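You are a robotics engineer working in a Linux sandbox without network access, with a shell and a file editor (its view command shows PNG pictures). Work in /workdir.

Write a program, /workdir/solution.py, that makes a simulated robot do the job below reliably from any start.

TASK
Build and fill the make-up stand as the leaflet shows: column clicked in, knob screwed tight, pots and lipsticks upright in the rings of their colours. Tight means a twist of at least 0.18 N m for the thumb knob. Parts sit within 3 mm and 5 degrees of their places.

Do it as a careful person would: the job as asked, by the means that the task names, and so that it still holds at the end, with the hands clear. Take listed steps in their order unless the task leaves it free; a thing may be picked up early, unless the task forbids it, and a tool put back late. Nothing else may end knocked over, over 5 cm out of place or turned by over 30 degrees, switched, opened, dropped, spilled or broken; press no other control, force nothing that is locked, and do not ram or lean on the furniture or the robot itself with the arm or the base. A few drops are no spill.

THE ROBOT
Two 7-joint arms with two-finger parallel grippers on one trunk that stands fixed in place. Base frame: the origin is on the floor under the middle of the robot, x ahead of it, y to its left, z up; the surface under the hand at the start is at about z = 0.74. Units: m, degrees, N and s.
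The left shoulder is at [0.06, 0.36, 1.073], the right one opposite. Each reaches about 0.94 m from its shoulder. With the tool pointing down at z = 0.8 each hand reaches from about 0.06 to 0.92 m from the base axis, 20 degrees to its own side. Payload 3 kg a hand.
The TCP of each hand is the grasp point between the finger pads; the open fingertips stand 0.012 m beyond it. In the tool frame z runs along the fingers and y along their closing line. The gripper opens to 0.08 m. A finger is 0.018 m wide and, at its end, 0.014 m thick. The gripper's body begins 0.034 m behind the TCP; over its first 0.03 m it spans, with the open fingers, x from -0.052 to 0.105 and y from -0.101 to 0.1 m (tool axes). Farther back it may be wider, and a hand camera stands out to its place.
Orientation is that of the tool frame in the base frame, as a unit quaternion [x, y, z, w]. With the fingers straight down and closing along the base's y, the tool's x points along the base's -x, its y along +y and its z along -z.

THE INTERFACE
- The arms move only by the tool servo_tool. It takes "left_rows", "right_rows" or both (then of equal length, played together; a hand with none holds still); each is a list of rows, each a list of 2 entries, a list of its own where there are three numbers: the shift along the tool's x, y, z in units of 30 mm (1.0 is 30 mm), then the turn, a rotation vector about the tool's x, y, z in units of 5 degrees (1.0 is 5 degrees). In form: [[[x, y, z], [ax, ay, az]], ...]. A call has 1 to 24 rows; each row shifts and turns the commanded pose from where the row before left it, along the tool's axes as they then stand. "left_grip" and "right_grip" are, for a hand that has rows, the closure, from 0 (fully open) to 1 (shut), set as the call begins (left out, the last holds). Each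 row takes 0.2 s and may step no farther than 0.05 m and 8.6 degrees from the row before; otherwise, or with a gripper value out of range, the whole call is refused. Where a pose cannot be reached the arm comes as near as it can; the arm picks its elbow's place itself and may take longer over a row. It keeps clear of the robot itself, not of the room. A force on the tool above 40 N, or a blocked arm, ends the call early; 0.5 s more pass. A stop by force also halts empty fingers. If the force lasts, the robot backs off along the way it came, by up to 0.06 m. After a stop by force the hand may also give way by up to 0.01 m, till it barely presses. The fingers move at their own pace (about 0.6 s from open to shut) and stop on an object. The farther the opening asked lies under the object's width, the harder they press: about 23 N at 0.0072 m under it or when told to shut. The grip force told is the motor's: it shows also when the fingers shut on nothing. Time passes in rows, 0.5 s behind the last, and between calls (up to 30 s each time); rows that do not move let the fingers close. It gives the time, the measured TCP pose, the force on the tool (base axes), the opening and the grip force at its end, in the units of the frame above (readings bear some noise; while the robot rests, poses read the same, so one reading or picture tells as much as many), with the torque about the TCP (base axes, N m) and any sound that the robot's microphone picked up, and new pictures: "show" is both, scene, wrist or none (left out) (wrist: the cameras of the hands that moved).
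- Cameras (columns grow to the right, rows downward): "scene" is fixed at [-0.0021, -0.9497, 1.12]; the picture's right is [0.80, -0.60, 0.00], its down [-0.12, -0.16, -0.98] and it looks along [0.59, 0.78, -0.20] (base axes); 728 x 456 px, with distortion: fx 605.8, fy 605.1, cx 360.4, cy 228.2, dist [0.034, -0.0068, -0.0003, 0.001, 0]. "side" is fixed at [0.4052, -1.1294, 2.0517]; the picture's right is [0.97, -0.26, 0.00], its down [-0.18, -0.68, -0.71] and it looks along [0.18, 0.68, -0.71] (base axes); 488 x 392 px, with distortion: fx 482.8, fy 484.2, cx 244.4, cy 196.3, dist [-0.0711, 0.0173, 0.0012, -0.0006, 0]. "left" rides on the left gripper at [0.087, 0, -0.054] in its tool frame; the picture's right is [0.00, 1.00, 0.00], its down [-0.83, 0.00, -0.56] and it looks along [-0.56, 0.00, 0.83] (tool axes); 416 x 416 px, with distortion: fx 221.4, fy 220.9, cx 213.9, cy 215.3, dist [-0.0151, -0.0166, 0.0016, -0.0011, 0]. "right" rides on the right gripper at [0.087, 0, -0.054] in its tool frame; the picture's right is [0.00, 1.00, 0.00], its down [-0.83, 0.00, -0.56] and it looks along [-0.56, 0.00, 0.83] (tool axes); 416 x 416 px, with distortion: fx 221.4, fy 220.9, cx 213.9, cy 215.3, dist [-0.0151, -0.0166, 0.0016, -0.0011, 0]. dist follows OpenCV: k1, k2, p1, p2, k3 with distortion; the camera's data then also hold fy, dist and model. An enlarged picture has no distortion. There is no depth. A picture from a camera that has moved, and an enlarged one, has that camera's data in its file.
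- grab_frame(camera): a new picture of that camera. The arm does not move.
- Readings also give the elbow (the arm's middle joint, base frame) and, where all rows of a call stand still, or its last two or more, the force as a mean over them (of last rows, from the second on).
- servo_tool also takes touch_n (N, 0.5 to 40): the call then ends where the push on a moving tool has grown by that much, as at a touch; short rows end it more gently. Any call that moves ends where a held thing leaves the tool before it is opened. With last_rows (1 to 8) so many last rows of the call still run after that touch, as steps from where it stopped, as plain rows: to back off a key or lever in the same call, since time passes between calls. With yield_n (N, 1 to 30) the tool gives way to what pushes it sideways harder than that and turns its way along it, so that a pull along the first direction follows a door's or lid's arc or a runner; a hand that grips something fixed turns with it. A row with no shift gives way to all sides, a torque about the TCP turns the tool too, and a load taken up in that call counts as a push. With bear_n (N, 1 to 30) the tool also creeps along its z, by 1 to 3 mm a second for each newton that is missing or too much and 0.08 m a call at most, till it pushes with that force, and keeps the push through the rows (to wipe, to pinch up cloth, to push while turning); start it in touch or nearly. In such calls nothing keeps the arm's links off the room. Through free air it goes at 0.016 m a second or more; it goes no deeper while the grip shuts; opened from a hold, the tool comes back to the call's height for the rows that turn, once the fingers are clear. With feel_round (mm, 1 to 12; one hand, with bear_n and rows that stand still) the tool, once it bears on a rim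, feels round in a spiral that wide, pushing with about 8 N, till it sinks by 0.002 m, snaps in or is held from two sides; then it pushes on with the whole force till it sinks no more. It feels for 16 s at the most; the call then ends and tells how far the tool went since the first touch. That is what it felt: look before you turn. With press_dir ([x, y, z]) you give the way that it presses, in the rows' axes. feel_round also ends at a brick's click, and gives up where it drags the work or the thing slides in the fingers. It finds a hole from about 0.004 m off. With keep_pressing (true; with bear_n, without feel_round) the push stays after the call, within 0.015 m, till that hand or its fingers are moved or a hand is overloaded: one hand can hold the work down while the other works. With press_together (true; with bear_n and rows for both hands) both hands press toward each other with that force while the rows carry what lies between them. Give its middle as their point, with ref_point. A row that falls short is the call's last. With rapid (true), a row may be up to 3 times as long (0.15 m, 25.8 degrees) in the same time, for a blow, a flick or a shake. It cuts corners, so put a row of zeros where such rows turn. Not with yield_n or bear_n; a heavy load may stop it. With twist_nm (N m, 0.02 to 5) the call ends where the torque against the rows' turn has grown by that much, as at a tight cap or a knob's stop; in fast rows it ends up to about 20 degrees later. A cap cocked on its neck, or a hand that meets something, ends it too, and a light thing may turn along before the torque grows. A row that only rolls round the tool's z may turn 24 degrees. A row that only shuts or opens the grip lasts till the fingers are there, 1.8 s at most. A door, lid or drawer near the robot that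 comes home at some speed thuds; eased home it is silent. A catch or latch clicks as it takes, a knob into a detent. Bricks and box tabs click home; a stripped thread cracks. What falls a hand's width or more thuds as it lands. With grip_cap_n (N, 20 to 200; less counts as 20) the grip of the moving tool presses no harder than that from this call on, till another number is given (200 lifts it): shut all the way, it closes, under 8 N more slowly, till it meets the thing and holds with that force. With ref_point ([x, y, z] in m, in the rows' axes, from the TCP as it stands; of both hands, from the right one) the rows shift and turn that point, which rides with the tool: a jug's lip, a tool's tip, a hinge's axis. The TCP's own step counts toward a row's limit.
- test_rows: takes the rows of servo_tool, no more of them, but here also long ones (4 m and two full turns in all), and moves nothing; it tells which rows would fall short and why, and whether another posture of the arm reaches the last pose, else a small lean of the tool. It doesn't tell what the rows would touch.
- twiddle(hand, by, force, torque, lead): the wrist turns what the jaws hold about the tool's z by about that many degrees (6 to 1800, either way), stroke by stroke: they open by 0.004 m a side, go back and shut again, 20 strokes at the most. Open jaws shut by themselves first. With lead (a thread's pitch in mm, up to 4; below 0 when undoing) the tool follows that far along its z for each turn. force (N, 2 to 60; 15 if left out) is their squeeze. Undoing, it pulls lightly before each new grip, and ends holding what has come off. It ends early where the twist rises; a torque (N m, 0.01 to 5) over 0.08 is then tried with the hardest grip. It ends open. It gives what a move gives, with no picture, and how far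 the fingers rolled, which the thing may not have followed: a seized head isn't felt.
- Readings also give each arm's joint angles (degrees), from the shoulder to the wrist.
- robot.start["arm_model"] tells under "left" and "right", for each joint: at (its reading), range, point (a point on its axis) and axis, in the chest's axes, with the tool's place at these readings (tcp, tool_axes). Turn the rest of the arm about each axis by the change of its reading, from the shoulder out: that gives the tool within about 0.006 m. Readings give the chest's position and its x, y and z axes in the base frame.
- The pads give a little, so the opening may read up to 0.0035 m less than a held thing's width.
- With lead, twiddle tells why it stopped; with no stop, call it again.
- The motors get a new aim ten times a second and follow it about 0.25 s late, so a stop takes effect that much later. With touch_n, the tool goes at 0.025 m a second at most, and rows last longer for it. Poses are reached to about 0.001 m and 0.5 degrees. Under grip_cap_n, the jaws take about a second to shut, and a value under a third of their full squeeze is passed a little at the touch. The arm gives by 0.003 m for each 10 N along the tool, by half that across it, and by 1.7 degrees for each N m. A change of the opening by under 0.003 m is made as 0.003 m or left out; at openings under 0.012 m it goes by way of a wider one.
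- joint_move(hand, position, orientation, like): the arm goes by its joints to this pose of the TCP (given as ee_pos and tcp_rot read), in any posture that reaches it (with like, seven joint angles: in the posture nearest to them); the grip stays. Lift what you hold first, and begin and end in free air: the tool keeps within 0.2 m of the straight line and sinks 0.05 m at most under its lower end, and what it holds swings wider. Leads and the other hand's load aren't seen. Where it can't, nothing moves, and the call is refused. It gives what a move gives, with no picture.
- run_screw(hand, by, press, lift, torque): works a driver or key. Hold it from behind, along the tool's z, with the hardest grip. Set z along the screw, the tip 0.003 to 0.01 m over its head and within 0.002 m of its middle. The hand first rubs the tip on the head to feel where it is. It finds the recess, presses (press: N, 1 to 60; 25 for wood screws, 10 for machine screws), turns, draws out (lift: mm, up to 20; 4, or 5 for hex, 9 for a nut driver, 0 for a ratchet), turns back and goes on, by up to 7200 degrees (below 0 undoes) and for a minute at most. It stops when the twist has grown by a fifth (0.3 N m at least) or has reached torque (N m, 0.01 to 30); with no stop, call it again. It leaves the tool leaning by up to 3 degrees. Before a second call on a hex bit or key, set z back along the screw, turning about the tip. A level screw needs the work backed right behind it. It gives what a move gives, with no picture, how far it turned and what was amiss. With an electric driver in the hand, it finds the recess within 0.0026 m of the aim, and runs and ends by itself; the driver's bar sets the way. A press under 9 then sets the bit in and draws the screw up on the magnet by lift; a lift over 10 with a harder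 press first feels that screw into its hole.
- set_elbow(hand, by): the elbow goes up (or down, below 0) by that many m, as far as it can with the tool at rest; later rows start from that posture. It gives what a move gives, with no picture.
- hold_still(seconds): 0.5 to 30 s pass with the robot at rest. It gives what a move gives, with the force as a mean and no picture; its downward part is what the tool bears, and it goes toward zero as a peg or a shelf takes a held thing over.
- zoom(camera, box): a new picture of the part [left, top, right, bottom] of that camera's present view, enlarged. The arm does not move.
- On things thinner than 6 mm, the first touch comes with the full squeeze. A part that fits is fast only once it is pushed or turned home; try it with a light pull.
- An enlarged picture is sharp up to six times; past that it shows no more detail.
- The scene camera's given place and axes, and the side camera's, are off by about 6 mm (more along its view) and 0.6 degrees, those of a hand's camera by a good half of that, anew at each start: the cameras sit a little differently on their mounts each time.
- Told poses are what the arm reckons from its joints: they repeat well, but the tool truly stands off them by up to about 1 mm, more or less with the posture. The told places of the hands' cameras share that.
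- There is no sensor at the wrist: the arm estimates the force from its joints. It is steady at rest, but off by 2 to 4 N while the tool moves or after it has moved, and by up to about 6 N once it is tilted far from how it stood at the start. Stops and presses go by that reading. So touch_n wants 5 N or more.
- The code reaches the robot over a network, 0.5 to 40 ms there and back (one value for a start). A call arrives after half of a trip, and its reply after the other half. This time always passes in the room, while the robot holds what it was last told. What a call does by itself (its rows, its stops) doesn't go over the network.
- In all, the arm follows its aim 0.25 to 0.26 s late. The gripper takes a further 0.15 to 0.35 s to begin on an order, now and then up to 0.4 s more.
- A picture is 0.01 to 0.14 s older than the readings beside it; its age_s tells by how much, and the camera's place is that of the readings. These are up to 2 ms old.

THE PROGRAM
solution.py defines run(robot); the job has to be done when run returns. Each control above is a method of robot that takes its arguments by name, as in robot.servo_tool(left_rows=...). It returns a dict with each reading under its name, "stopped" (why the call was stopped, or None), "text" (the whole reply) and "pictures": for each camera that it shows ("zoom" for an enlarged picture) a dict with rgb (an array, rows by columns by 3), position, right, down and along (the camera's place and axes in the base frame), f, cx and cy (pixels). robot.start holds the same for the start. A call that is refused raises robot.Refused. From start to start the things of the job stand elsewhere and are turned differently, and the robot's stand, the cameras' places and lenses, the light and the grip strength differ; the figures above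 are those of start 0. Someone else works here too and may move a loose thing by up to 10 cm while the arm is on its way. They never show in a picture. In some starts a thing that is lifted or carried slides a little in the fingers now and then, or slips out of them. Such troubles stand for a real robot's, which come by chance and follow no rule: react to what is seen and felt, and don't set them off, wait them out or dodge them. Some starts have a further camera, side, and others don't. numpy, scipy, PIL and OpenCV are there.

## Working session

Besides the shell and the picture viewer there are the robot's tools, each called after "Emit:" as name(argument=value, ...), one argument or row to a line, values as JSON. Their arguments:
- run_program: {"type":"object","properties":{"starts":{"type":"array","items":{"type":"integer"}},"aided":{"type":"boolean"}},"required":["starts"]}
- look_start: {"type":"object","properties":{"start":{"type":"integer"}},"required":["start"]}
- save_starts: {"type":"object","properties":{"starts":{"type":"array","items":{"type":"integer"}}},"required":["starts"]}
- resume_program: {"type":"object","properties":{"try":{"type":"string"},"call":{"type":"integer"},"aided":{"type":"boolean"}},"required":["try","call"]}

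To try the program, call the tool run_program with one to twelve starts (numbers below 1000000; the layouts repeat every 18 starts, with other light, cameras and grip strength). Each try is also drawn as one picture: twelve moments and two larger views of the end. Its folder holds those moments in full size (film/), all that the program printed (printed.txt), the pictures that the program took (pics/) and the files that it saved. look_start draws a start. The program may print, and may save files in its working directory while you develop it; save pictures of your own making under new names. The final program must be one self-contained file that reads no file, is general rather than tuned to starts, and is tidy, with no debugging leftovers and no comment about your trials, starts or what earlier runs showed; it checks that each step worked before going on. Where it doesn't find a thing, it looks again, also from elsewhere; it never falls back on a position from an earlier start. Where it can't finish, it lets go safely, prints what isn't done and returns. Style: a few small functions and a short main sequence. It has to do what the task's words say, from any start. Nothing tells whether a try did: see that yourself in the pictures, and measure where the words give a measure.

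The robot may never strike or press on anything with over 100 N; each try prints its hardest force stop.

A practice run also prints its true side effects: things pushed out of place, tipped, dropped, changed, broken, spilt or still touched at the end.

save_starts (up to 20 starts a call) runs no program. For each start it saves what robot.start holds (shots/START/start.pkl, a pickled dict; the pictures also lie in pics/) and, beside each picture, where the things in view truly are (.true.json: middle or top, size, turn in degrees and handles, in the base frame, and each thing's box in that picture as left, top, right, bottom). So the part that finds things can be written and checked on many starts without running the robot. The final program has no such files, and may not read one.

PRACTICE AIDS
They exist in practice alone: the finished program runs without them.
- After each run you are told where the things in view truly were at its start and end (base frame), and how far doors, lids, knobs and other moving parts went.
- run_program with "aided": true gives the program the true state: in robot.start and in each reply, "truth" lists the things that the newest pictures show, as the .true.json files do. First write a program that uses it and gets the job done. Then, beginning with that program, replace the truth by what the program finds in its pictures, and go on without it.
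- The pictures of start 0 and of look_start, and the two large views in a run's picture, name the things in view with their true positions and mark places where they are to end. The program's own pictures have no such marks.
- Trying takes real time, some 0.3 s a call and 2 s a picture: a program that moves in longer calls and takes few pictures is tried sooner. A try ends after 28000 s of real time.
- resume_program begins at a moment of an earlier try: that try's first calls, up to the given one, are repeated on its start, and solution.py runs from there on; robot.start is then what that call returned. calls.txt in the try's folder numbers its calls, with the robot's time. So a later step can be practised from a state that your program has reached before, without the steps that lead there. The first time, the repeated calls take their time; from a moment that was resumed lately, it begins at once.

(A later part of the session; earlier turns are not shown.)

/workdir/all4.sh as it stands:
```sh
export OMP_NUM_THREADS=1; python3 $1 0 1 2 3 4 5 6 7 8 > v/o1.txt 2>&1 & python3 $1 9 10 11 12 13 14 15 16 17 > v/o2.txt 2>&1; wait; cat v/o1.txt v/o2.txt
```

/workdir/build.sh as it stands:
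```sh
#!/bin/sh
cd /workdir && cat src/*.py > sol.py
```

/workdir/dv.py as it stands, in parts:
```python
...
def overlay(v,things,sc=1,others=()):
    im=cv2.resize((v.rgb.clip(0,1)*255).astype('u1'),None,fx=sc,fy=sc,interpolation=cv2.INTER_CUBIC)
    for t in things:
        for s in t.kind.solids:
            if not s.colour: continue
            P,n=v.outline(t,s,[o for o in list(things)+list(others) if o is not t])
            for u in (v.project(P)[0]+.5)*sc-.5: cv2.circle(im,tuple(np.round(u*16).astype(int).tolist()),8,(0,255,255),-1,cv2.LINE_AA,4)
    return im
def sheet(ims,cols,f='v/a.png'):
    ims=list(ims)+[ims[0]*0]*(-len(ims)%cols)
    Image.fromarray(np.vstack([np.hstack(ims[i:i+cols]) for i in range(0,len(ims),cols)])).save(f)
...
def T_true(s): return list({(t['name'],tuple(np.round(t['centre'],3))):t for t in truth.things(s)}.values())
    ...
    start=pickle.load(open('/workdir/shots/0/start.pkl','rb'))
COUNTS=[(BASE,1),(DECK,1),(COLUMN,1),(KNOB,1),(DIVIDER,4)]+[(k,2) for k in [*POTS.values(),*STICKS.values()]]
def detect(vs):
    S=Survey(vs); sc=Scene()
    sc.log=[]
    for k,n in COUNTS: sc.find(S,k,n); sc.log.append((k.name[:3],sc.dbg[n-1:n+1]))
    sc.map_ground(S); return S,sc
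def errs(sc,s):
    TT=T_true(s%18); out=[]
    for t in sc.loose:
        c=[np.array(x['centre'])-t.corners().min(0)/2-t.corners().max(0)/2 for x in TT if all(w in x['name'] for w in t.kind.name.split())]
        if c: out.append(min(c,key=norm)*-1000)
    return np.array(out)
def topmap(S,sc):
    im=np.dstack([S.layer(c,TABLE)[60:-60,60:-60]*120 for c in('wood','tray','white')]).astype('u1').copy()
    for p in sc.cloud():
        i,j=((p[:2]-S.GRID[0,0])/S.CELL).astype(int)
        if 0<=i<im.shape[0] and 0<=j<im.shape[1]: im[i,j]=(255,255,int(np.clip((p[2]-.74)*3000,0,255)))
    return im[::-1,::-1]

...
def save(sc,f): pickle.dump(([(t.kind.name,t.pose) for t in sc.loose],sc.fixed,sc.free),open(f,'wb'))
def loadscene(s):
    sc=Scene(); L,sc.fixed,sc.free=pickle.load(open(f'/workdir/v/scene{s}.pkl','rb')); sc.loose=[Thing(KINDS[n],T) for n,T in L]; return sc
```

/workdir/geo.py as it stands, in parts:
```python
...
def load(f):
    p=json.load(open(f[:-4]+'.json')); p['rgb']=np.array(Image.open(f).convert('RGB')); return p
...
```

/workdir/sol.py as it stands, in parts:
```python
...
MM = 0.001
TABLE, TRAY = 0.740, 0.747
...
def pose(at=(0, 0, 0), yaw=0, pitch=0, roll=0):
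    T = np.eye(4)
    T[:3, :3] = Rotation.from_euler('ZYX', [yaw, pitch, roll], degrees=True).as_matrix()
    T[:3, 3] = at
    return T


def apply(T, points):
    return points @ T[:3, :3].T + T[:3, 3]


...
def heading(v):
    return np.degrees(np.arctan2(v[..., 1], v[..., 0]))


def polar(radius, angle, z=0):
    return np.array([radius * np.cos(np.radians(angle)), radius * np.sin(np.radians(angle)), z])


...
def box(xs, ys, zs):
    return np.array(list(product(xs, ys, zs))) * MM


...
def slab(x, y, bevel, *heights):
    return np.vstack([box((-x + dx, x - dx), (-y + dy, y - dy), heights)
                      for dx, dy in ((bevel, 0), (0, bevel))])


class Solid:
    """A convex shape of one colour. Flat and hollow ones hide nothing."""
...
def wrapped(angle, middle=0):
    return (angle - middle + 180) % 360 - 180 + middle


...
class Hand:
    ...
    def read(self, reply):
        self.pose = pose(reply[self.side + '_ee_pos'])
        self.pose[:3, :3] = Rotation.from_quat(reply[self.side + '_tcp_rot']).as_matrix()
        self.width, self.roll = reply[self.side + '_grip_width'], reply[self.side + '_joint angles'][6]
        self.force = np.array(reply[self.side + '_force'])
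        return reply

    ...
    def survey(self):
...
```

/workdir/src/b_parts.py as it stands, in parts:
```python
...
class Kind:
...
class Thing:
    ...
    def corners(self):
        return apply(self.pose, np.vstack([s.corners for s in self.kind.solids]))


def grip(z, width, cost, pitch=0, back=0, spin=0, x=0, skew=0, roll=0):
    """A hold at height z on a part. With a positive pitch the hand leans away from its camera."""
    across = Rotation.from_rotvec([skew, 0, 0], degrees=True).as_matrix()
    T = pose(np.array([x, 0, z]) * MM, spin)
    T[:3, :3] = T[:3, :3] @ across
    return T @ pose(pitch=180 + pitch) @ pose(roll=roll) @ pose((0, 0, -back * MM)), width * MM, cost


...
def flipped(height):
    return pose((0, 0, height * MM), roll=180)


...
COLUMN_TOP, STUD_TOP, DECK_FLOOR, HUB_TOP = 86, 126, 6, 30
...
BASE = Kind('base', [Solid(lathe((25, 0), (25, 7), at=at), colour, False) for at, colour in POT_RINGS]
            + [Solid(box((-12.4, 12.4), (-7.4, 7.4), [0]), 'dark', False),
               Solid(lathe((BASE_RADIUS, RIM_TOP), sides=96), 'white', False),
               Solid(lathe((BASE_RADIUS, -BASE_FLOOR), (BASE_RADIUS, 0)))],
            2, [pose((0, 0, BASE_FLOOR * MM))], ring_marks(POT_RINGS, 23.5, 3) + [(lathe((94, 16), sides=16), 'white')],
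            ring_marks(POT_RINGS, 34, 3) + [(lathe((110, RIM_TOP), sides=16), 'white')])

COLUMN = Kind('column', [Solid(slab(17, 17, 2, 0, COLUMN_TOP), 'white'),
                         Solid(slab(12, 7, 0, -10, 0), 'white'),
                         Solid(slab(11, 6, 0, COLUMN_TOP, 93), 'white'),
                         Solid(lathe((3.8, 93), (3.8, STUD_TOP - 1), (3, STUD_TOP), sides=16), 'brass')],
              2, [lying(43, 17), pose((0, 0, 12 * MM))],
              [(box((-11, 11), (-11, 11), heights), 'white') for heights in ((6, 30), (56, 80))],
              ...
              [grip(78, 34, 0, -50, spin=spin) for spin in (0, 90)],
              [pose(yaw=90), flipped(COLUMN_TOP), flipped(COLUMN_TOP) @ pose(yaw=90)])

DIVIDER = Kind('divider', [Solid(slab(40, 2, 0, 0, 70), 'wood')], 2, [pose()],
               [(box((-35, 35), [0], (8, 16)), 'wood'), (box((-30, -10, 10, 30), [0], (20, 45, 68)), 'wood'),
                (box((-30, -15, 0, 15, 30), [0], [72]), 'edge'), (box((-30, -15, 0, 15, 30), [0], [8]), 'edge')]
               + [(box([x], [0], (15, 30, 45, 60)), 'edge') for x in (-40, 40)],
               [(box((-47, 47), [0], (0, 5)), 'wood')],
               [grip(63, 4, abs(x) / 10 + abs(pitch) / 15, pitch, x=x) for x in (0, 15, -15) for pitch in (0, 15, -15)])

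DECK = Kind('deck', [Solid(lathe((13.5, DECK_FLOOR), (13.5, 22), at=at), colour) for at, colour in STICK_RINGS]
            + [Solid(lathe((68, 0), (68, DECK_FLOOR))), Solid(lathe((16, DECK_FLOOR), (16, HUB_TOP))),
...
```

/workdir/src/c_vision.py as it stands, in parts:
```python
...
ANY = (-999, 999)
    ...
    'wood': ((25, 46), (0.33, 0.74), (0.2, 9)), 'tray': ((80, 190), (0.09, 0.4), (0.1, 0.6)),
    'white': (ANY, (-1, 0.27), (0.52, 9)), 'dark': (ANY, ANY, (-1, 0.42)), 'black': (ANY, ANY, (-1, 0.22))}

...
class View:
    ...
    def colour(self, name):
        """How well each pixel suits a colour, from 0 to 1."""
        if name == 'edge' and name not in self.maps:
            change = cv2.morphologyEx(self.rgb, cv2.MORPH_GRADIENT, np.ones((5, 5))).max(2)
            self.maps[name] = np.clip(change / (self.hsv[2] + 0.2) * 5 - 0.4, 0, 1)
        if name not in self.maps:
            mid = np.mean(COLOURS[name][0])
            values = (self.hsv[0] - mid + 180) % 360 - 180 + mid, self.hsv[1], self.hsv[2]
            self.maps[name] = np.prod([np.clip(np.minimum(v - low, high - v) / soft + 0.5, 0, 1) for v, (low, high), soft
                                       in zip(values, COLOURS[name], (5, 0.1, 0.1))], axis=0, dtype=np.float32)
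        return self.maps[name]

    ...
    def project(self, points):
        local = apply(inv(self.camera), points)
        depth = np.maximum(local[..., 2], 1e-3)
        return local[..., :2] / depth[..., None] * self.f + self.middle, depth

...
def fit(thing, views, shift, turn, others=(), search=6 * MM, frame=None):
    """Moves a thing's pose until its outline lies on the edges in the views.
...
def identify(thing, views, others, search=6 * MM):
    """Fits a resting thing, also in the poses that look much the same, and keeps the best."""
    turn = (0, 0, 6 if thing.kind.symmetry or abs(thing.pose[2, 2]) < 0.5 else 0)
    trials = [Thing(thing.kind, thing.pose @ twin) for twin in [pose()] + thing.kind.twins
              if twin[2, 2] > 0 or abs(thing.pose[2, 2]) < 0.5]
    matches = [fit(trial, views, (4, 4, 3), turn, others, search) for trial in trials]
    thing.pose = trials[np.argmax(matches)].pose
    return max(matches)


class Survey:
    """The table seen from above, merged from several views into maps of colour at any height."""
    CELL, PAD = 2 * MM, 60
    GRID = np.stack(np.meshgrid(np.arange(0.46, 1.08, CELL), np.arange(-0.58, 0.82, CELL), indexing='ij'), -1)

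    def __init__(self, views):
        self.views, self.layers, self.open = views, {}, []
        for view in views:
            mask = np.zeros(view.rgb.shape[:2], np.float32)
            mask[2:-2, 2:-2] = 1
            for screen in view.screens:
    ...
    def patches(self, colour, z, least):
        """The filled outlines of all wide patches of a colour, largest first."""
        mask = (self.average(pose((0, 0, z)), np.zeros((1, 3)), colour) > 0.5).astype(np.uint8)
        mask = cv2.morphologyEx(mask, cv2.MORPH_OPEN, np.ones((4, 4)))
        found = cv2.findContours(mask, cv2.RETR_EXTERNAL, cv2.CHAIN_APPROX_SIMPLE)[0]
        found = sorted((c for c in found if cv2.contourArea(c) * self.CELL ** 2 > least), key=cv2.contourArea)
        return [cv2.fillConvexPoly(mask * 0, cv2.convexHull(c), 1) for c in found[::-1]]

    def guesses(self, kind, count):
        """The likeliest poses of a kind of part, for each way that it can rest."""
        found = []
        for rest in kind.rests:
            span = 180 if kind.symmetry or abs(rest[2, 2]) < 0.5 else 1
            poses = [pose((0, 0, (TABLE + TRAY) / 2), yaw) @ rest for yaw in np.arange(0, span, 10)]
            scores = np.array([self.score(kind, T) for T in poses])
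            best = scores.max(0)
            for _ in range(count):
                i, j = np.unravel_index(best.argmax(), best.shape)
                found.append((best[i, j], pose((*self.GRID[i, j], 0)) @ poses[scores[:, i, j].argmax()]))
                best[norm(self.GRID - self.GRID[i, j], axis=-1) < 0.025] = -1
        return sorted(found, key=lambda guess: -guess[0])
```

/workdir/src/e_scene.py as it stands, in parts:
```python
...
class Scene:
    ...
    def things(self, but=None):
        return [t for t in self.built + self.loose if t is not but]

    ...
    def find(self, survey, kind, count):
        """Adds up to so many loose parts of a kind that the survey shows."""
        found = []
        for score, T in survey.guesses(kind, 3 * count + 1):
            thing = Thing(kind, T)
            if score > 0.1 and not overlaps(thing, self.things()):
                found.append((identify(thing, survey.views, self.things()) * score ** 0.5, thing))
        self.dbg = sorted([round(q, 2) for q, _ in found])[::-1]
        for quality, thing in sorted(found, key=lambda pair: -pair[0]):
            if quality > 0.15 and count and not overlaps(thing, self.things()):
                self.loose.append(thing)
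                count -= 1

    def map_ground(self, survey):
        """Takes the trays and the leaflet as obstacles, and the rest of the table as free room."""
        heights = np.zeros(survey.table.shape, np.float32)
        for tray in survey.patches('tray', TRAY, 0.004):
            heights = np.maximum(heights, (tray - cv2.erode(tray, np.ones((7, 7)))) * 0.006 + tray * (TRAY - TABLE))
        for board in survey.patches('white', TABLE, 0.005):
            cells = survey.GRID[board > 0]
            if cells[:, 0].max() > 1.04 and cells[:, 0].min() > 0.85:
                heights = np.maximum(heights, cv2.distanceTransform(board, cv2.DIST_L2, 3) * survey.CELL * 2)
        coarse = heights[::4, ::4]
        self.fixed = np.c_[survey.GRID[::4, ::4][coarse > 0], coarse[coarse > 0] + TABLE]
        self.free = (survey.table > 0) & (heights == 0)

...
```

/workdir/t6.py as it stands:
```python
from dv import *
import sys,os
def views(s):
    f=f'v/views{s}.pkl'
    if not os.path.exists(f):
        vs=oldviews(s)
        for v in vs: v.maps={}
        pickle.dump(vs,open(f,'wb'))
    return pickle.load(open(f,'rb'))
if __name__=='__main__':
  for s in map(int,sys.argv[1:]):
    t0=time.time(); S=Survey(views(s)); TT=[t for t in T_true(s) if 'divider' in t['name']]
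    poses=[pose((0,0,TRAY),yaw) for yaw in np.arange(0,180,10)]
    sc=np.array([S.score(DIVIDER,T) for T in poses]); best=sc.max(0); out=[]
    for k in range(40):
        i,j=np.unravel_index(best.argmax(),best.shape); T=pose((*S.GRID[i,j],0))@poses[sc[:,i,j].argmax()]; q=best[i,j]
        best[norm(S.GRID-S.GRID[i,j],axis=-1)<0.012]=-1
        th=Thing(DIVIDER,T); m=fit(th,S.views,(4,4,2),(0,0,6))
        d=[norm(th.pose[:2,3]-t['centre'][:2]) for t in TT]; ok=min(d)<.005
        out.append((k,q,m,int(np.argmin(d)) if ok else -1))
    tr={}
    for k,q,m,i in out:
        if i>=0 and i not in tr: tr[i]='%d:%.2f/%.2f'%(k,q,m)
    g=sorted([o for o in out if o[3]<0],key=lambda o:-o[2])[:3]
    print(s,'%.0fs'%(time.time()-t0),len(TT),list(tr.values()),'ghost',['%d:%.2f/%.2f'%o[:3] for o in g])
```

View /workdir/v/a.png

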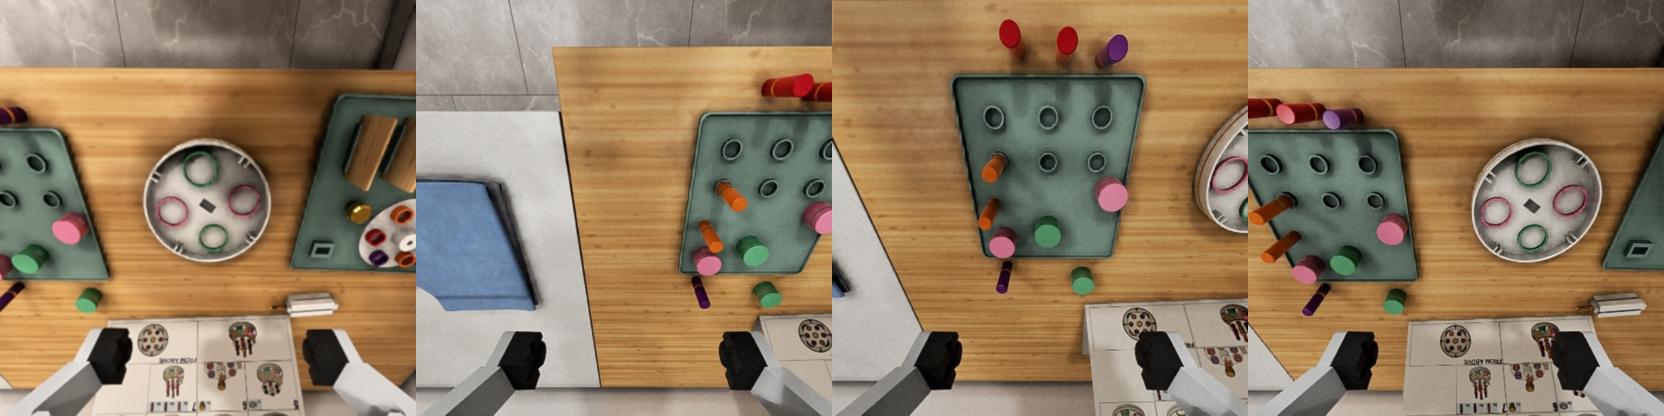

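```bash
cd /workdir && python3 - <<'E'
import re
p='src/b_parts.py'; s=open(p).read()
a=s.index("DIVIDER = Kind("); b=s.index("DECK = Kind(")
s=s[:a]+'''DIVIDER = Kind('divider', [Solid(slab(40, 2, 0, 0, 70), 'wood')], 2, [pose()],
               [(box((-30, -10, 10, 30), [0], [z]), 'wood') for z in (15, 40, 66)]
               + [(box([x], (-6, 6), [4]), 'tray') for x in (-47, 47)]
               + [(box((-30, -15, 0, 15, 30), [0], [z]), 'edge') for z in (12, 73)],
               [(box((-47, 47), [0], [4]), 'wood')],
               [grip(63, 4, abs(x) / 10 + abs(pitch) / 15, pitch, x=x) for x in (0, 15, -15) for pitch in (0, 15, -15)])

'''+s[b:]
s+='''BOARD = np.array([(90, 210, 170), (0, 210, 0), (0, -210, 0), (90, -210, 170)]) * MM
LEAFLET = Kind('leaflet', [Solid(BOARD[k:k + 2], 'white', False) for k in range(3)]
               + [Solid(np.vstack([BOARD, box([150], (-210, 210), (0, 283))]))], 1, [pose()],
               [(box([10], ys, [16]), 'white') for ys in ((-195, -150), (-50, 50), (150, 195))]
               + [(box([-20], (-180, -60, 60, 180), [0]), 'wood')],
               [(box((0, 20), (-235, 235), [0]), 'white')])


'''
open(p,'w').write(s)
p='src/c_vision.py'; s=open(p).read()
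s=s.replace("CELL, PAD = 2 * MM, 60","CELL, PAD = 2 * MM, 125")
s=s.replace("""            span = 180 if kind.symmetry or abs(rest[2, 2]) < 0.5 else 1
            poses = [pose((0, 0, (TABLE + TRAY) / 2), yaw) @ rest for yaw in np.arange(0, span, 10)]""","""            yaws = range(-90, 90, 6) if kind.symmetry or abs(rest[2, 2]) < 0.5 else [0]
            poses = [pose((0, 0, (TABLE + TRAY) / 2), yaw) @ rest for yaw in yaws]""")
s=s.replace("axis=-1) < 0.025] = -1","axis=-1) < 0.015] = -1")
open(p,'w').write(s)
p='src/e_scene.py'; s=open(p).read()
a=s.index("        for board in survey.patches('white'"); b=s.index("        coarse = heights")
s=s[:a]+s[b:]
s=s.replace("survey.guesses(kind, 3 * count + 1)","survey.guesses(kind, 4 * count + 2)")
open(p,'w').write(s)
p='dv.py'; s=open(p).read()
s=s.replace("COUNTS=[(BASE,1)","COUNTS=[(LEAFLET,1),(BASE,1)").replace("[60:-60,60:-60]","[S.PAD:-S.PAD,S.PAD:-S.PAD]")
open(p,'w').write(s)
E
./build.sh; cat > t7.py <<'E'
from t6 import *
vs=pickle.load(open('runs/010_start21/views.pkl','rb'))[0]
ims=[]
for V in (vs,views(0)):
  S=Survey(V); g=S.guesses(LEAFLET,3); print([(round(q,2),T[:2,3]*1000,heading(T[:3,0])) for q,T in g])
  for sl in (50,55,60,65,70):
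    for w in (205,210,215):
      B=np.array([(0,w,0),(0,w,0),(0,-w,0),(0,-w,0)])*MM; B[[0,3]]+=polar(.19,sl)[[0,2,1]]
      K=Kind('l',[Solid(B[k:k+2],'white',False) for k in range(3)],1); t=Thing(K,g[0][1]); m=fit(t,V,(10,10,2),(0,0,5),search=.015); print('%d/%d:%.2f'%(sl,w,m),end=' ')
  print()
  t=Thing(LEAFLET,g[0][1]); print(fit(t,V,(10,10,2),(0,0,5),search=.015)); ims+=[overlay(v,[t]) for v in (V[2],V[0])]
sheet(ims,4)
E
python3 t7.py
```

```text
[(np.float32(0.96), array([998.,  76.]), np.float64(0.0)), (np.float32(0.93), array([988.,  88.]), np.float64(0.0)), (np.float32(0.82), array([1004.,   90.]), np.float64(0.0))]
50/205:0.41 50/210:0.41 50/215:0.41 55/205:0.44 55/210:0.41 55/215:0.41 60/205:0.42 60/210:0.42 60/215:0.39 65/205:0.43 65/210:0.39 65/215:0.40 70/205:0.42 70/210:0.40 70/215:0.39 
0.40069658
[(np.float32(0.94), array([998., 168.]), np.float64(6.000000000000001)), (np.float32(0.85), array([1000.,  184.]), np.float64(0.0)), (np.float32(0.81), array([1014.,  168.]), np.float64(12.0))]
50/205:0.29 50/210:0.28 50/215:0.27 55/205:0.28 55/210:0.29 55/215:0.31 60/205:0.32 60/210:0.31 60/215:0.32 65/205:0.35 65/210:0.32 65/215:0.31 70/205:0.34 70/210:0.31 70/215:0.30 
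0.29579023
```

View /workdir/v/a.png

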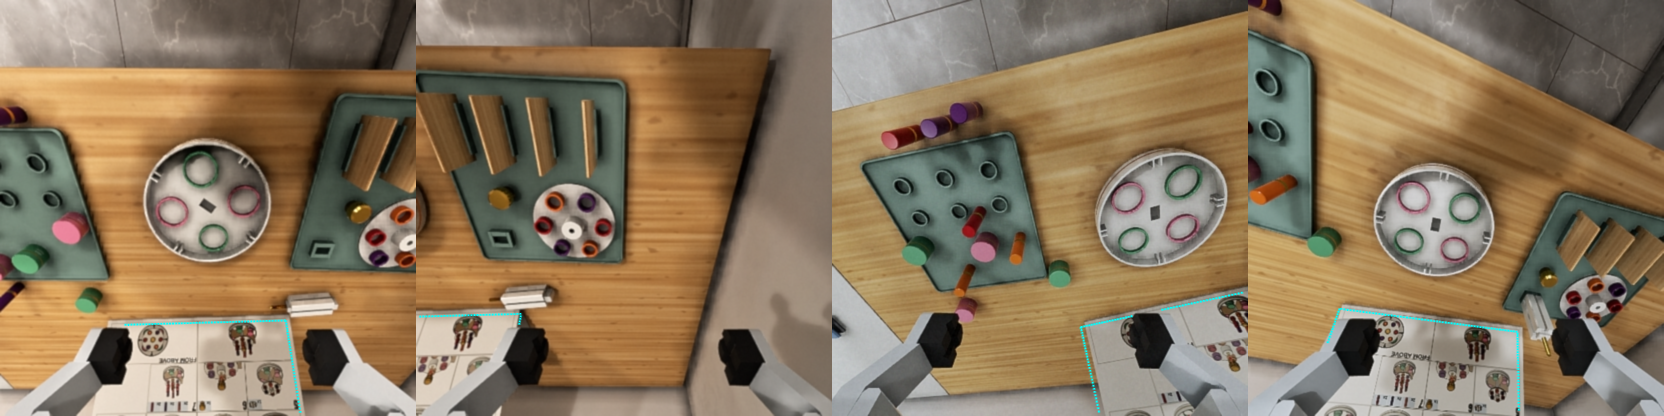

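```bash
cd /workdir && sed -i 's/BOARD = np.array(\[(90, 210, 170), (0, 210, 0), (0, -210, 0), (90, -210, 170)\])/BOARD = np.array([(90, -210, 170), (0, -210, 0), (0, 210, 0), (90, 210, 170)])/' src/b_parts.py && sed -i 's/B=np.array(\[(0,w,0),(0,w,0),(0,-w,0),(0,-w,0)\])/B=np.array([(0,-w,0),(0,-w,0),(0,w,0),(0,w,0)])/; s/print(\[(round(q,2).*$/pass/' t7.py && ./build.sh && python3 t7.py
```

```text
50/205:0.77 50/210:0.92 50/215:0.79 55/205:0.81 55/210:0.96 55/215:0.80 60/205:0.81 60/210:0.96 60/215:0.83 65/205:0.81 65/210:0.94 65/215:0.80 70/205:0.76 70/210:0.88 70/215:0.76 
0.9559203
50/205:0.71 50/210:0.80 50/215:0.67 55/205:0.74 55/210:0.90 55/215:0.74 60/205:0.76 60/210:0.91 60/215:0.76 65/205:0.79 65/210:0.87 65/215:0.71 70/205:0.78 70/210:0.74 70/215:0.69 
0.9103822
```

```bash
cd /workdir && sed -i 's/(90, -210, 170)/(100, -210, 165)/; s/(90, 210, 170)/(100, 210, 165)/; s/box(\[150\], (-210, 210), (0, 283))/box([172], (-210, 210), (0, 283))/' src/b_parts.py && ./build.sh && cat > t4.py <<'E'
from t6 import *
for s in map(int,sys.argv[1:]):
    t0=time.time(); S,sc=detect(views(s)); E=errs(sc,s); save(sc,f'v/scene{s}.pkl')
    c=[t for t in sc.loose if t.kind is COLUMN]
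    c='%.0f yaw %.0f roll %.0f'%(1000*norm(apply(c[0].pose,np.array([0,0,.043]))[:2]-[.06,.36]),heading(c[0].pose[:3,2 if abs(c[0].pose[2,2])<.5 else 0]),c[0].pose[2,0]) if c else None
    print(s,'%.0fs'%(time.time()-t0),len(sc.loose),'max',abs(E).max(0).round(),c,' '.join(n+str([round(float(x),2) for x in q]).replace(' ','').replace('0.','.') for n,q in sc.log if n in('lea','col','div')))
    Image.fromarray(topmap(S,sc)).save(f'v/top{s}.png')
E
sh all4.sh t4.py
```

```text
0 6s 19 max [49. 50.  4.] 803 yaw -84 roll 0 lea[.88,.84] col[.44,.29] div[.37,.36]
1 6s 19 max [222.   5.   3.] 868 yaw 82 roll -1 lea[.92,.91] col[.33,.18] div[.35,.35]
2 6s 19 max [175. 581.   4.] 810 yaw 10 roll 0 lea[.92,.87] col[.45,.42] div[.44,.36]
3 6s 19 max [14.  2.  4.] 884 yaw -84 roll -1 lea[.93,.89] col[.26,.21] div[.65,.54]
4 6s 19 max [18.  1.  4.] 852 yaw 91 roll -1 lea[.96,.96] col[.19,.18] div[.54,.48]
5 7s 19 max [4. 2. 3.] 851 yaw -173 roll -1 lea[.95,.94] col[.5,.21] div[.57,.38]
6 6s 19 max [3. 2. 4.] 888 yaw -142 roll -1 lea[.97,.97] col[.43,.36] div[.65,.36]
7 6s 19 max [4. 2. 3.] 869 yaw -134 roll -1 lea[.96,.96] col[.4,.31] div[.67,.62]
8 6s 19 max [220. 578.   3.] 870 yaw -165 roll -1 lea[.95,.95] col[.44,.23] div[.39,.34]
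9 6s 19 max [219.  12.   4.] 875 yaw -76 roll -1 lea[.94,.93] col[.34,.24] div[.39,.39]
10 7s 19 max [17.  4.  5.] 849 yaw 57 roll -1 lea[.92,.88] col[.37,.27] div[.41,.35]
11 6s 19 max [168. 597.   4.] 800 yaw -11 roll -1 lea[.93,.93] col[.41,.2] div[.39,.36]
12 6s 19 max [4. 3. 3.] 825 yaw -3 roll -1 lea[.93,.93] col[.48,.2] div[.6,.39]
13 6s 19 max [15.  3.  3.] 857 yaw -75 roll -1 lea[.93,.92] col[.31,.21] div[.47,.43]
14 6s 19 max [200. 590.   5.] 795 yaw 37 roll -0 lea[.93,.92] col[.29,.19] div[.43,.37]
15 6s 19 max [3. 2. 4.] 843 yaw 24 roll -1 lea[.97,.97] col[.44,.36] div[.54,.33]
16 6s 19 max [6. 3. 4.] 803 yaw -29 roll -1 lea[.94,.94] col[.52,.48] div[.67,.63]
17 5s 19 max [141.  56.   4.] 823 yaw 89 roll -1 lea[.94,.92] col[.38,.2] div[.52,.3]
```

```bash
cd /workdir && cat > t8.py <<'E'
from t6 import *
W=lambda zs:[(box((-30,-10,10,30),[0],[z]),'wood') for z in zs]
ED=[(box((-30,-15,0,15,30),[0],[z]),'edge') for z in (12,73)]+[(box([x],[0],(15,30,45,60)),'edge') for x in (-40,40)]
TR=[(box((-47,47),(-7,7),[4]),'tray')]
SD=[(box((-30,0,30),(-10,10),[4]),'tray')]
NO=[(box([0],[0],[40]),'green')]
HA=[(box((-47,47),[0],[4]),'wood')]
HT=[(box((-30,-10,10,30),[0],[z]),'tray') for z in (15,40,68)]
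V={'a':(W((15,40,66))+ED+TR,HA),'b':(W((15,40,66))+ED+TR,HT),'c':(W((15,40,66))+ED+TR+SD,HT),'d':(W((15,40,66))+ED[:2]+SD,HT),'e':(W((15,40,66))+ED+ED[1:2]*2+SD,HT)}
for s in map(int,sys.argv[1:]):
    S=Survey(views(s)); TT=[t for t in T_true(s) if 'divider' in t['name']]; line=[]
    for n,(DIVIDER.core,DIVIDER.halo) in V.items():
        g=S.guesses(DIVIDER,30); r=[]
        for t in TT:
            k=[k for k,(q,T) in enumerate(g) if norm(T[:2,3]-t['centre'][:2])<.009 and abs(wrapped(2*(heading(T[:3,0])-t['yaw'])))<20]
            r.append(k[0] if k else 99)
        line.append('%s %-16s'%(n,sorted(r)))
    print(s,*line)
E
sh all4.sh t8.py
```

```text
0 a [0, 1, 99, 99]   b [0, 1, 2, 3]     c [0, 1, 2, 3]     d [0, 1, 7, 26]    e [0, 1, 2, 7]    
1 a [0, 1, 4, 9]     b [0, 1, 2, 3]     c [0, 1, 2, 3]     d [0, 1, 2, 7]     e [0, 1, 2, 3]    
2 a [0, 1, 27, 99]   b [0, 1, 2, 3]     c [0, 1, 2, 3]     d [0, 1, 2, 4]     e [0, 1, 2, 3]    
3 a [0, 1, 2, 99]    b [0, 1, 2, 3]     c [0, 1, 2, 3]     d [0, 6, 8, 15]    e [0, 1, 2, 4]    
4 a [0, 1, 10, 99]   b [0, 1, 2, 3]     c [0, 1, 2, 3]     d [0, 2, 3, 5]     e [0, 1, 2, 3]    
5 a [0, 1, 2, 6]     b [0, 1, 2, 3]     c [0, 1, 2, 5]     d [0, 2, 3, 16]    e [0, 1, 6, 9]    
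6 a [0, 1, 2, 6]     b [0, 1, 2, 3]     c [0, 1, 2, 3]     d [0, 1, 2, 7]     e [0, 1, 2, 4]    
7 a [0, 1, 2, 15]    b [0, 1, 2, 3]     c [0, 1, 2, 3]     d [0, 1, 5, 13]    e [0, 1, 2, 3]    
8 a [0, 1, 2, 99]    b [0, 1, 2, 3]     c [0, 1, 2, 3]     d [0, 1, 4, 8]     e [0, 1, 2, 3]    
9 a [0, 7, 10, 99]   b [0, 1, 2, 4]     c [0, 1, 2, 5]     d [0, 2, 3, 14]    e [0, 2, 4, 7]    
10 a [0, 1, 2, 7]     b [0, 1, 2, 3]     c [0, 1, 2, 3]     d [0, 1, 3, 5]     e [0, 1, 2, 3]    
11 a [0, 99, 99, 99]  b [0, 1, 2, 3]     c [0, 1, 2, 3]     d [1, 2, 3, 19]    e [0, 1, 2, 4]    
12 a [0, 1, 2, 4]     b [0, 1, 2, 3]     c [0, 1, 2, 3]     d [2, 3, 5, 6]     e [0, 1, 2, 4]    
13 a [0, 1, 2, 99]    b [0, 1, 2, 3]     c [0, 1, 2, 3]     d [0, 1, 2, 6]     e [0, 1, 2, 3]    
14 a [0, 1, 25, 99]   b [0, 1, 2, 3]     c [0, 1, 2, 3]     d [0, 2, 5, 27]    e [0, 1, 3, 8]    
15 a [0, 1, 2, 4]     b [0, 1, 2, 3]     c [0, 4, 5, 6]     d [0, 12, 16, 99]  e [0, 7, 8, 12]   
16 a [0, 1, 2, 99]    b [0, 1, 2, 3]     c [0, 1, 2, 3]     d [0, 1, 2, 3]     e [0, 1, 2, 3]    
17 a [0, 1, 23, 99]   b [0, 1, 2, 3]     c [0, 1, 2, 3]     d [1, 11, 26, 29]  e [0, 1, 4, 6]    
```

```bash
cd /workdir && python3 - <<'E'
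p='src/b_parts.py'; s=open(p).read()
a=s.index("DIVIDER = Kind("); b=s.index("DECK = Kind(")
s=s[:a]+'''FACE = [box((-30, -10, 10, 30), [0], [z]) for z in (15, 40, 67)]
DIVIDER = Kind('divider', [Solid(slab(40, 2, 0, 0, 70), 'wood')], 2, [pose()],
               [(row, 'wood') for row in FACE] + [(box((-47, 47), (-7, 7), [4]), 'tray')]
               + [(box((-30, -15, 0, 15, 30), [0], [z]), 'edge') for z in (12, 73)]
               + [(box([x], [0], (15, 30, 45, 60)), 'edge') for x in (-40, 40)],
               [(row, 'tray') for row in FACE],
               [grip(63, 4, abs(x) / 10 + abs(pitch) / 15, pitch, x=x) for x in (0, 15, -15) for pitch in (0, 15, -15)])

'''+s[b:]
s=s.replace("[pose(yaw=90), flipped(COLUMN_TOP), flipped(COLUMN_TOP) @ pose(yaw=90)])","[pose(yaw=a) for a in range(15, 180, 15)] + [flipped(COLUMN_TOP) @ pose(yaw=a) for a in (0, 90)])")
open(p,'w').write(s)
p='src/c_vision.py'; s=open(p).read()
s=s.replace("""    trials = [Thing(thing.kind, thing.pose @ twin) for twin in [pose()] + thing.kind.twins
              if twin[2, 2] > 0 or abs(thing.pose[2, 2]) < 0.5]
""","""    trials = [Thing(thing.kind, T) for T in thing.pose @ np.array([pose()] + thing.kind.twins)
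              if abs(T[2, :3]).max() > 0.99 and T[2, 2] > -0.5]
""")
open(p,'w').write(s)
E
./build.sh; sh all4.sh t4.py; cat > t7.py <<'E'
from t6 import *
ims=[]
for s in map(int,sys.argv[1:]):
  vs=views(s); sc=loadscene(s); c=[t for t in sc.loose if t.kind is COLUMN][0]
  for v in vs[:2]:
    u=v.project(c.corners().mean(0))[0].round().astype(int).clip(52,364); im=overlay(v,[c],2); ims.append(im[2*u[1]-104:2*u[1]+104,2*u[0]-104:2*u[0]+104])
sheet(ims,8)
E
python3 t7.py 0 2 14 4 3 1 17 9
```

```text
0 7s 19 max [4. 2. 5.] 803 yaw -76 roll 0 lea[.88,.84] col[.44,.33] div[.61,.51]
1 6s 19 max [3. 2. 3.] 868 yaw 82 roll -1 lea[.92,.91] col[.33,.18] div[.61,.4]
2 8s 19 max [2. 2. 3.] 811 yaw 88 roll -0 lea[.92,.87] col[.54,.47] div[.6,.47]
3 6s 19 max [3. 2. 4.] 884 yaw -84 roll -1 lea[.93,.89] col[.26,.21] div[.72,.45]
4 6s 19 max [4. 1. 3.] 852 yaw 91 roll -1 lea[.96,.96] col[.19,.18] div[.68,.46]
5 8s 19 max [67. 20.  4.] 851 yaw -173 roll -1 lea[.95,.94] col[.5,.21] div[.67,.67]
6 7s 19 max [3. 2. 4.] 888 yaw -142 roll -1 lea[.97,.97] col[.43,.36] div[.66,.5]
7 7s 19 max [4. 1. 3.] 869 yaw -134 roll -1 lea[.96,.96] col[.4,.31] div[.66,.45]
8 8s 19 max [2. 3. 4.] 870 yaw -165 roll -1 lea[.95,.95] col[.44,.23] div[.58,.47]
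9 6s 19 max [2. 1. 4.] 875 yaw -76 roll -1 lea[.94,.93] col[.34,.24] div[.73,.69]
10 8s 19 max [5. 4. 5.] 849 yaw 57 roll -1 lea[.92,.88] col[.37,.27] div[.65,.49]
11 6s 19 max [3. 9. 4.] 800 yaw -11 roll -1 lea[.93,.93] col[.41,.2] div[.71,.45]
12 8s 19 max [4. 3. 3.] 825 yaw -3 roll -1 lea[.93,.93] col[.48,.2] div[.69,.5]
13 6s 19 max [3. 2. 3.] 857 yaw -75 roll -1 lea[.93,.92] col[.31,.21] div[.64,.47]
14 8s 19 max [3. 5. 5.] 789 yaw 5 roll -0 lea[.93,.92] col[.43,.2] div[.69,.47]
15 7s 19 max [3. 2. 4.] 843 yaw 24 roll -1 lea[.97,.97] col[.44,.36] div[.62,.57]
16 8s 19 max [4. 2. 4.] 803 yaw -29 roll -1 lea[.94,.94] col[.52,.48] div[.58,.43]
17 6s 19 max [ 3. 21.  4.] 823 yaw 89 roll -1 lea[.94,.92] col[.38,.2] div[.65,.45]
```

View /workdir/v/a.png

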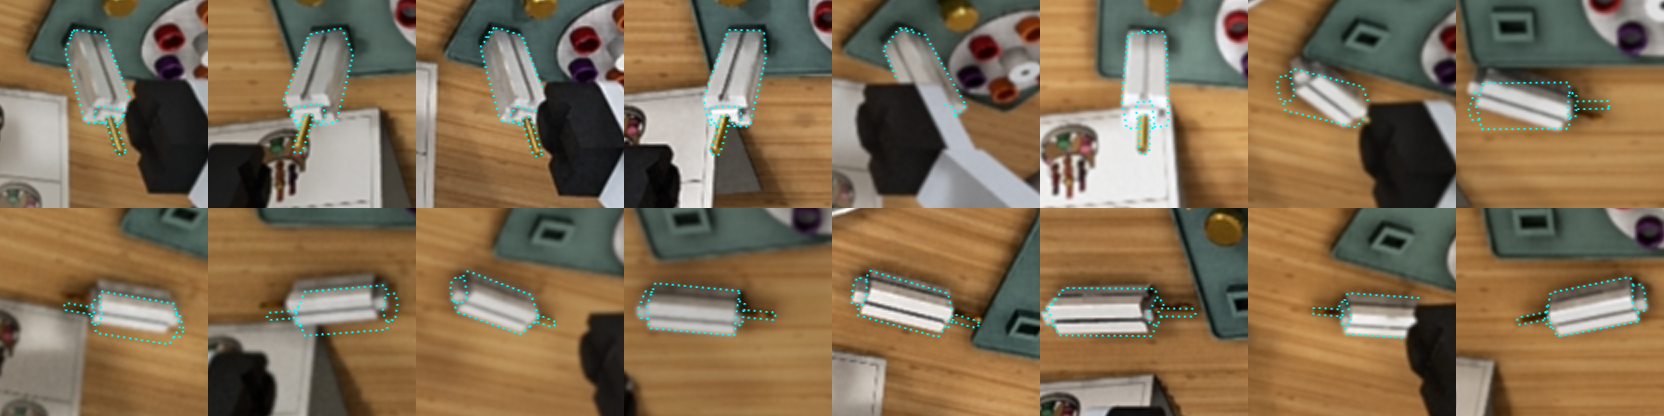

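```bash
cd /workdir && python3 - <<'E'
p='src/c_vision.py'; s=open(p).read()
s=s.replace("""    'white': (ANY, (-1, 0.27), (0.52, 9)), 'dark'""","""    'white': (ANY, (-1, 0.27), (0.52, 9)), 'shade': ((-60, 65), (-1, 0.38), (0.15, 9)),
    'dark'""")
s=s.replace("""        if name not in self.maps:
            mid =""","""        if name == 'plastic' and name not in self.maps:
            self.maps[name] = np.maximum(self.colour('white'), self.colour('shade'))
        if name not in self.maps:
            mid =""")
open(p,'w').write(s)
p='src/b_parts.py'; s=open(p).read()
a=s.index("COLUMN = Kind("); b=s.index("FACE = ")
s=s[:a]+s[a:b].replace("'white'","'plastic'")+s[b:]
open(p,'w').write(s)
p='src/e_scene.py'; s=open(p).read()
s=s.replace("identify(thing, survey.views, self.things()) * score ** 0.5","(identify(thing, survey.views, self.things()) * score ** 2) ** 0.5")
open(p,'w').write(s)
E
./build.sh; sh all4.sh t4.py | cut -d' ' -f1,3- | sed 's/lea[^ ]* //'; python3 t7.py 6 13 14 4 3 1 17 9
```

```text
0 19 max [ 4. 20.  5.] 803 yaw 91 roll -0 col[.39,.23] div[.65,.53]
1 19 max [3. 2. 3.] 865 yaw 83 roll -1 col[.45,.39] div[.68,.44]
2 19 max [2. 2. 3.] 811 yaw 92 roll -0 col[.4,.27] div[.62,.51]
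3 19 max [3. 2. 4.] 872 yaw -83 roll -0 col[.44,.41] div[.74,.48]
4 19 max [4. 1. 3.] 842 yaw 68 roll -1 col[.44,.39] div[.73,.51]
5 19 max [4. 2. 3.] 850 yaw -174 roll -1 col[.44,.39] div[.73,.7]
6 19 max [3. 2. 4.] 887 yaw -143 roll -1 col[.42,.39] div[.73,.54]
7 19 max [4. 1. 3.] 868 yaw -134 roll -0 col[.45,.41] div[.7,.48]
8 19 max [2. 3. 4.] 868 yaw -165 roll -1 col[.4,.23] div[.63,.51]
9 19 max [2. 1. 4.] 875 yaw -75 roll -1 col[.45,.43] div[.75,.68]
10 19 max [5. 4. 5.] 848 yaw 59 roll -1 col[.48,.37] div[.69,.5]
11 19 max [3. 9. 4.] 800 yaw -10 roll -1 col[.46,.4] div[.7,.49]
12 19 max [4. 3. 3.] 825 yaw -3 roll -1 col[.49,.39] div[.69,.51]
13 19 max [3. 2. 3.] 856 yaw -75 roll -1 col[.45,.43] div[.72,.53]
14 19 max [3. 5. 5.] 787 yaw -4 roll 0 col[.37,.24] div[.68,.51]
15 19 max [3. 2. 4.] 842 yaw 24 roll -1 col[.39,.37] div[.66,.62]
16 19 max [4. 2. 4.] 803 yaw -29 roll -1 col[.47,.43] div[.69,.49]
17 19 max [ 3. 21.  4.] 820 yaw 91 roll -1 col[.46,.45] div[.65,.51]
```

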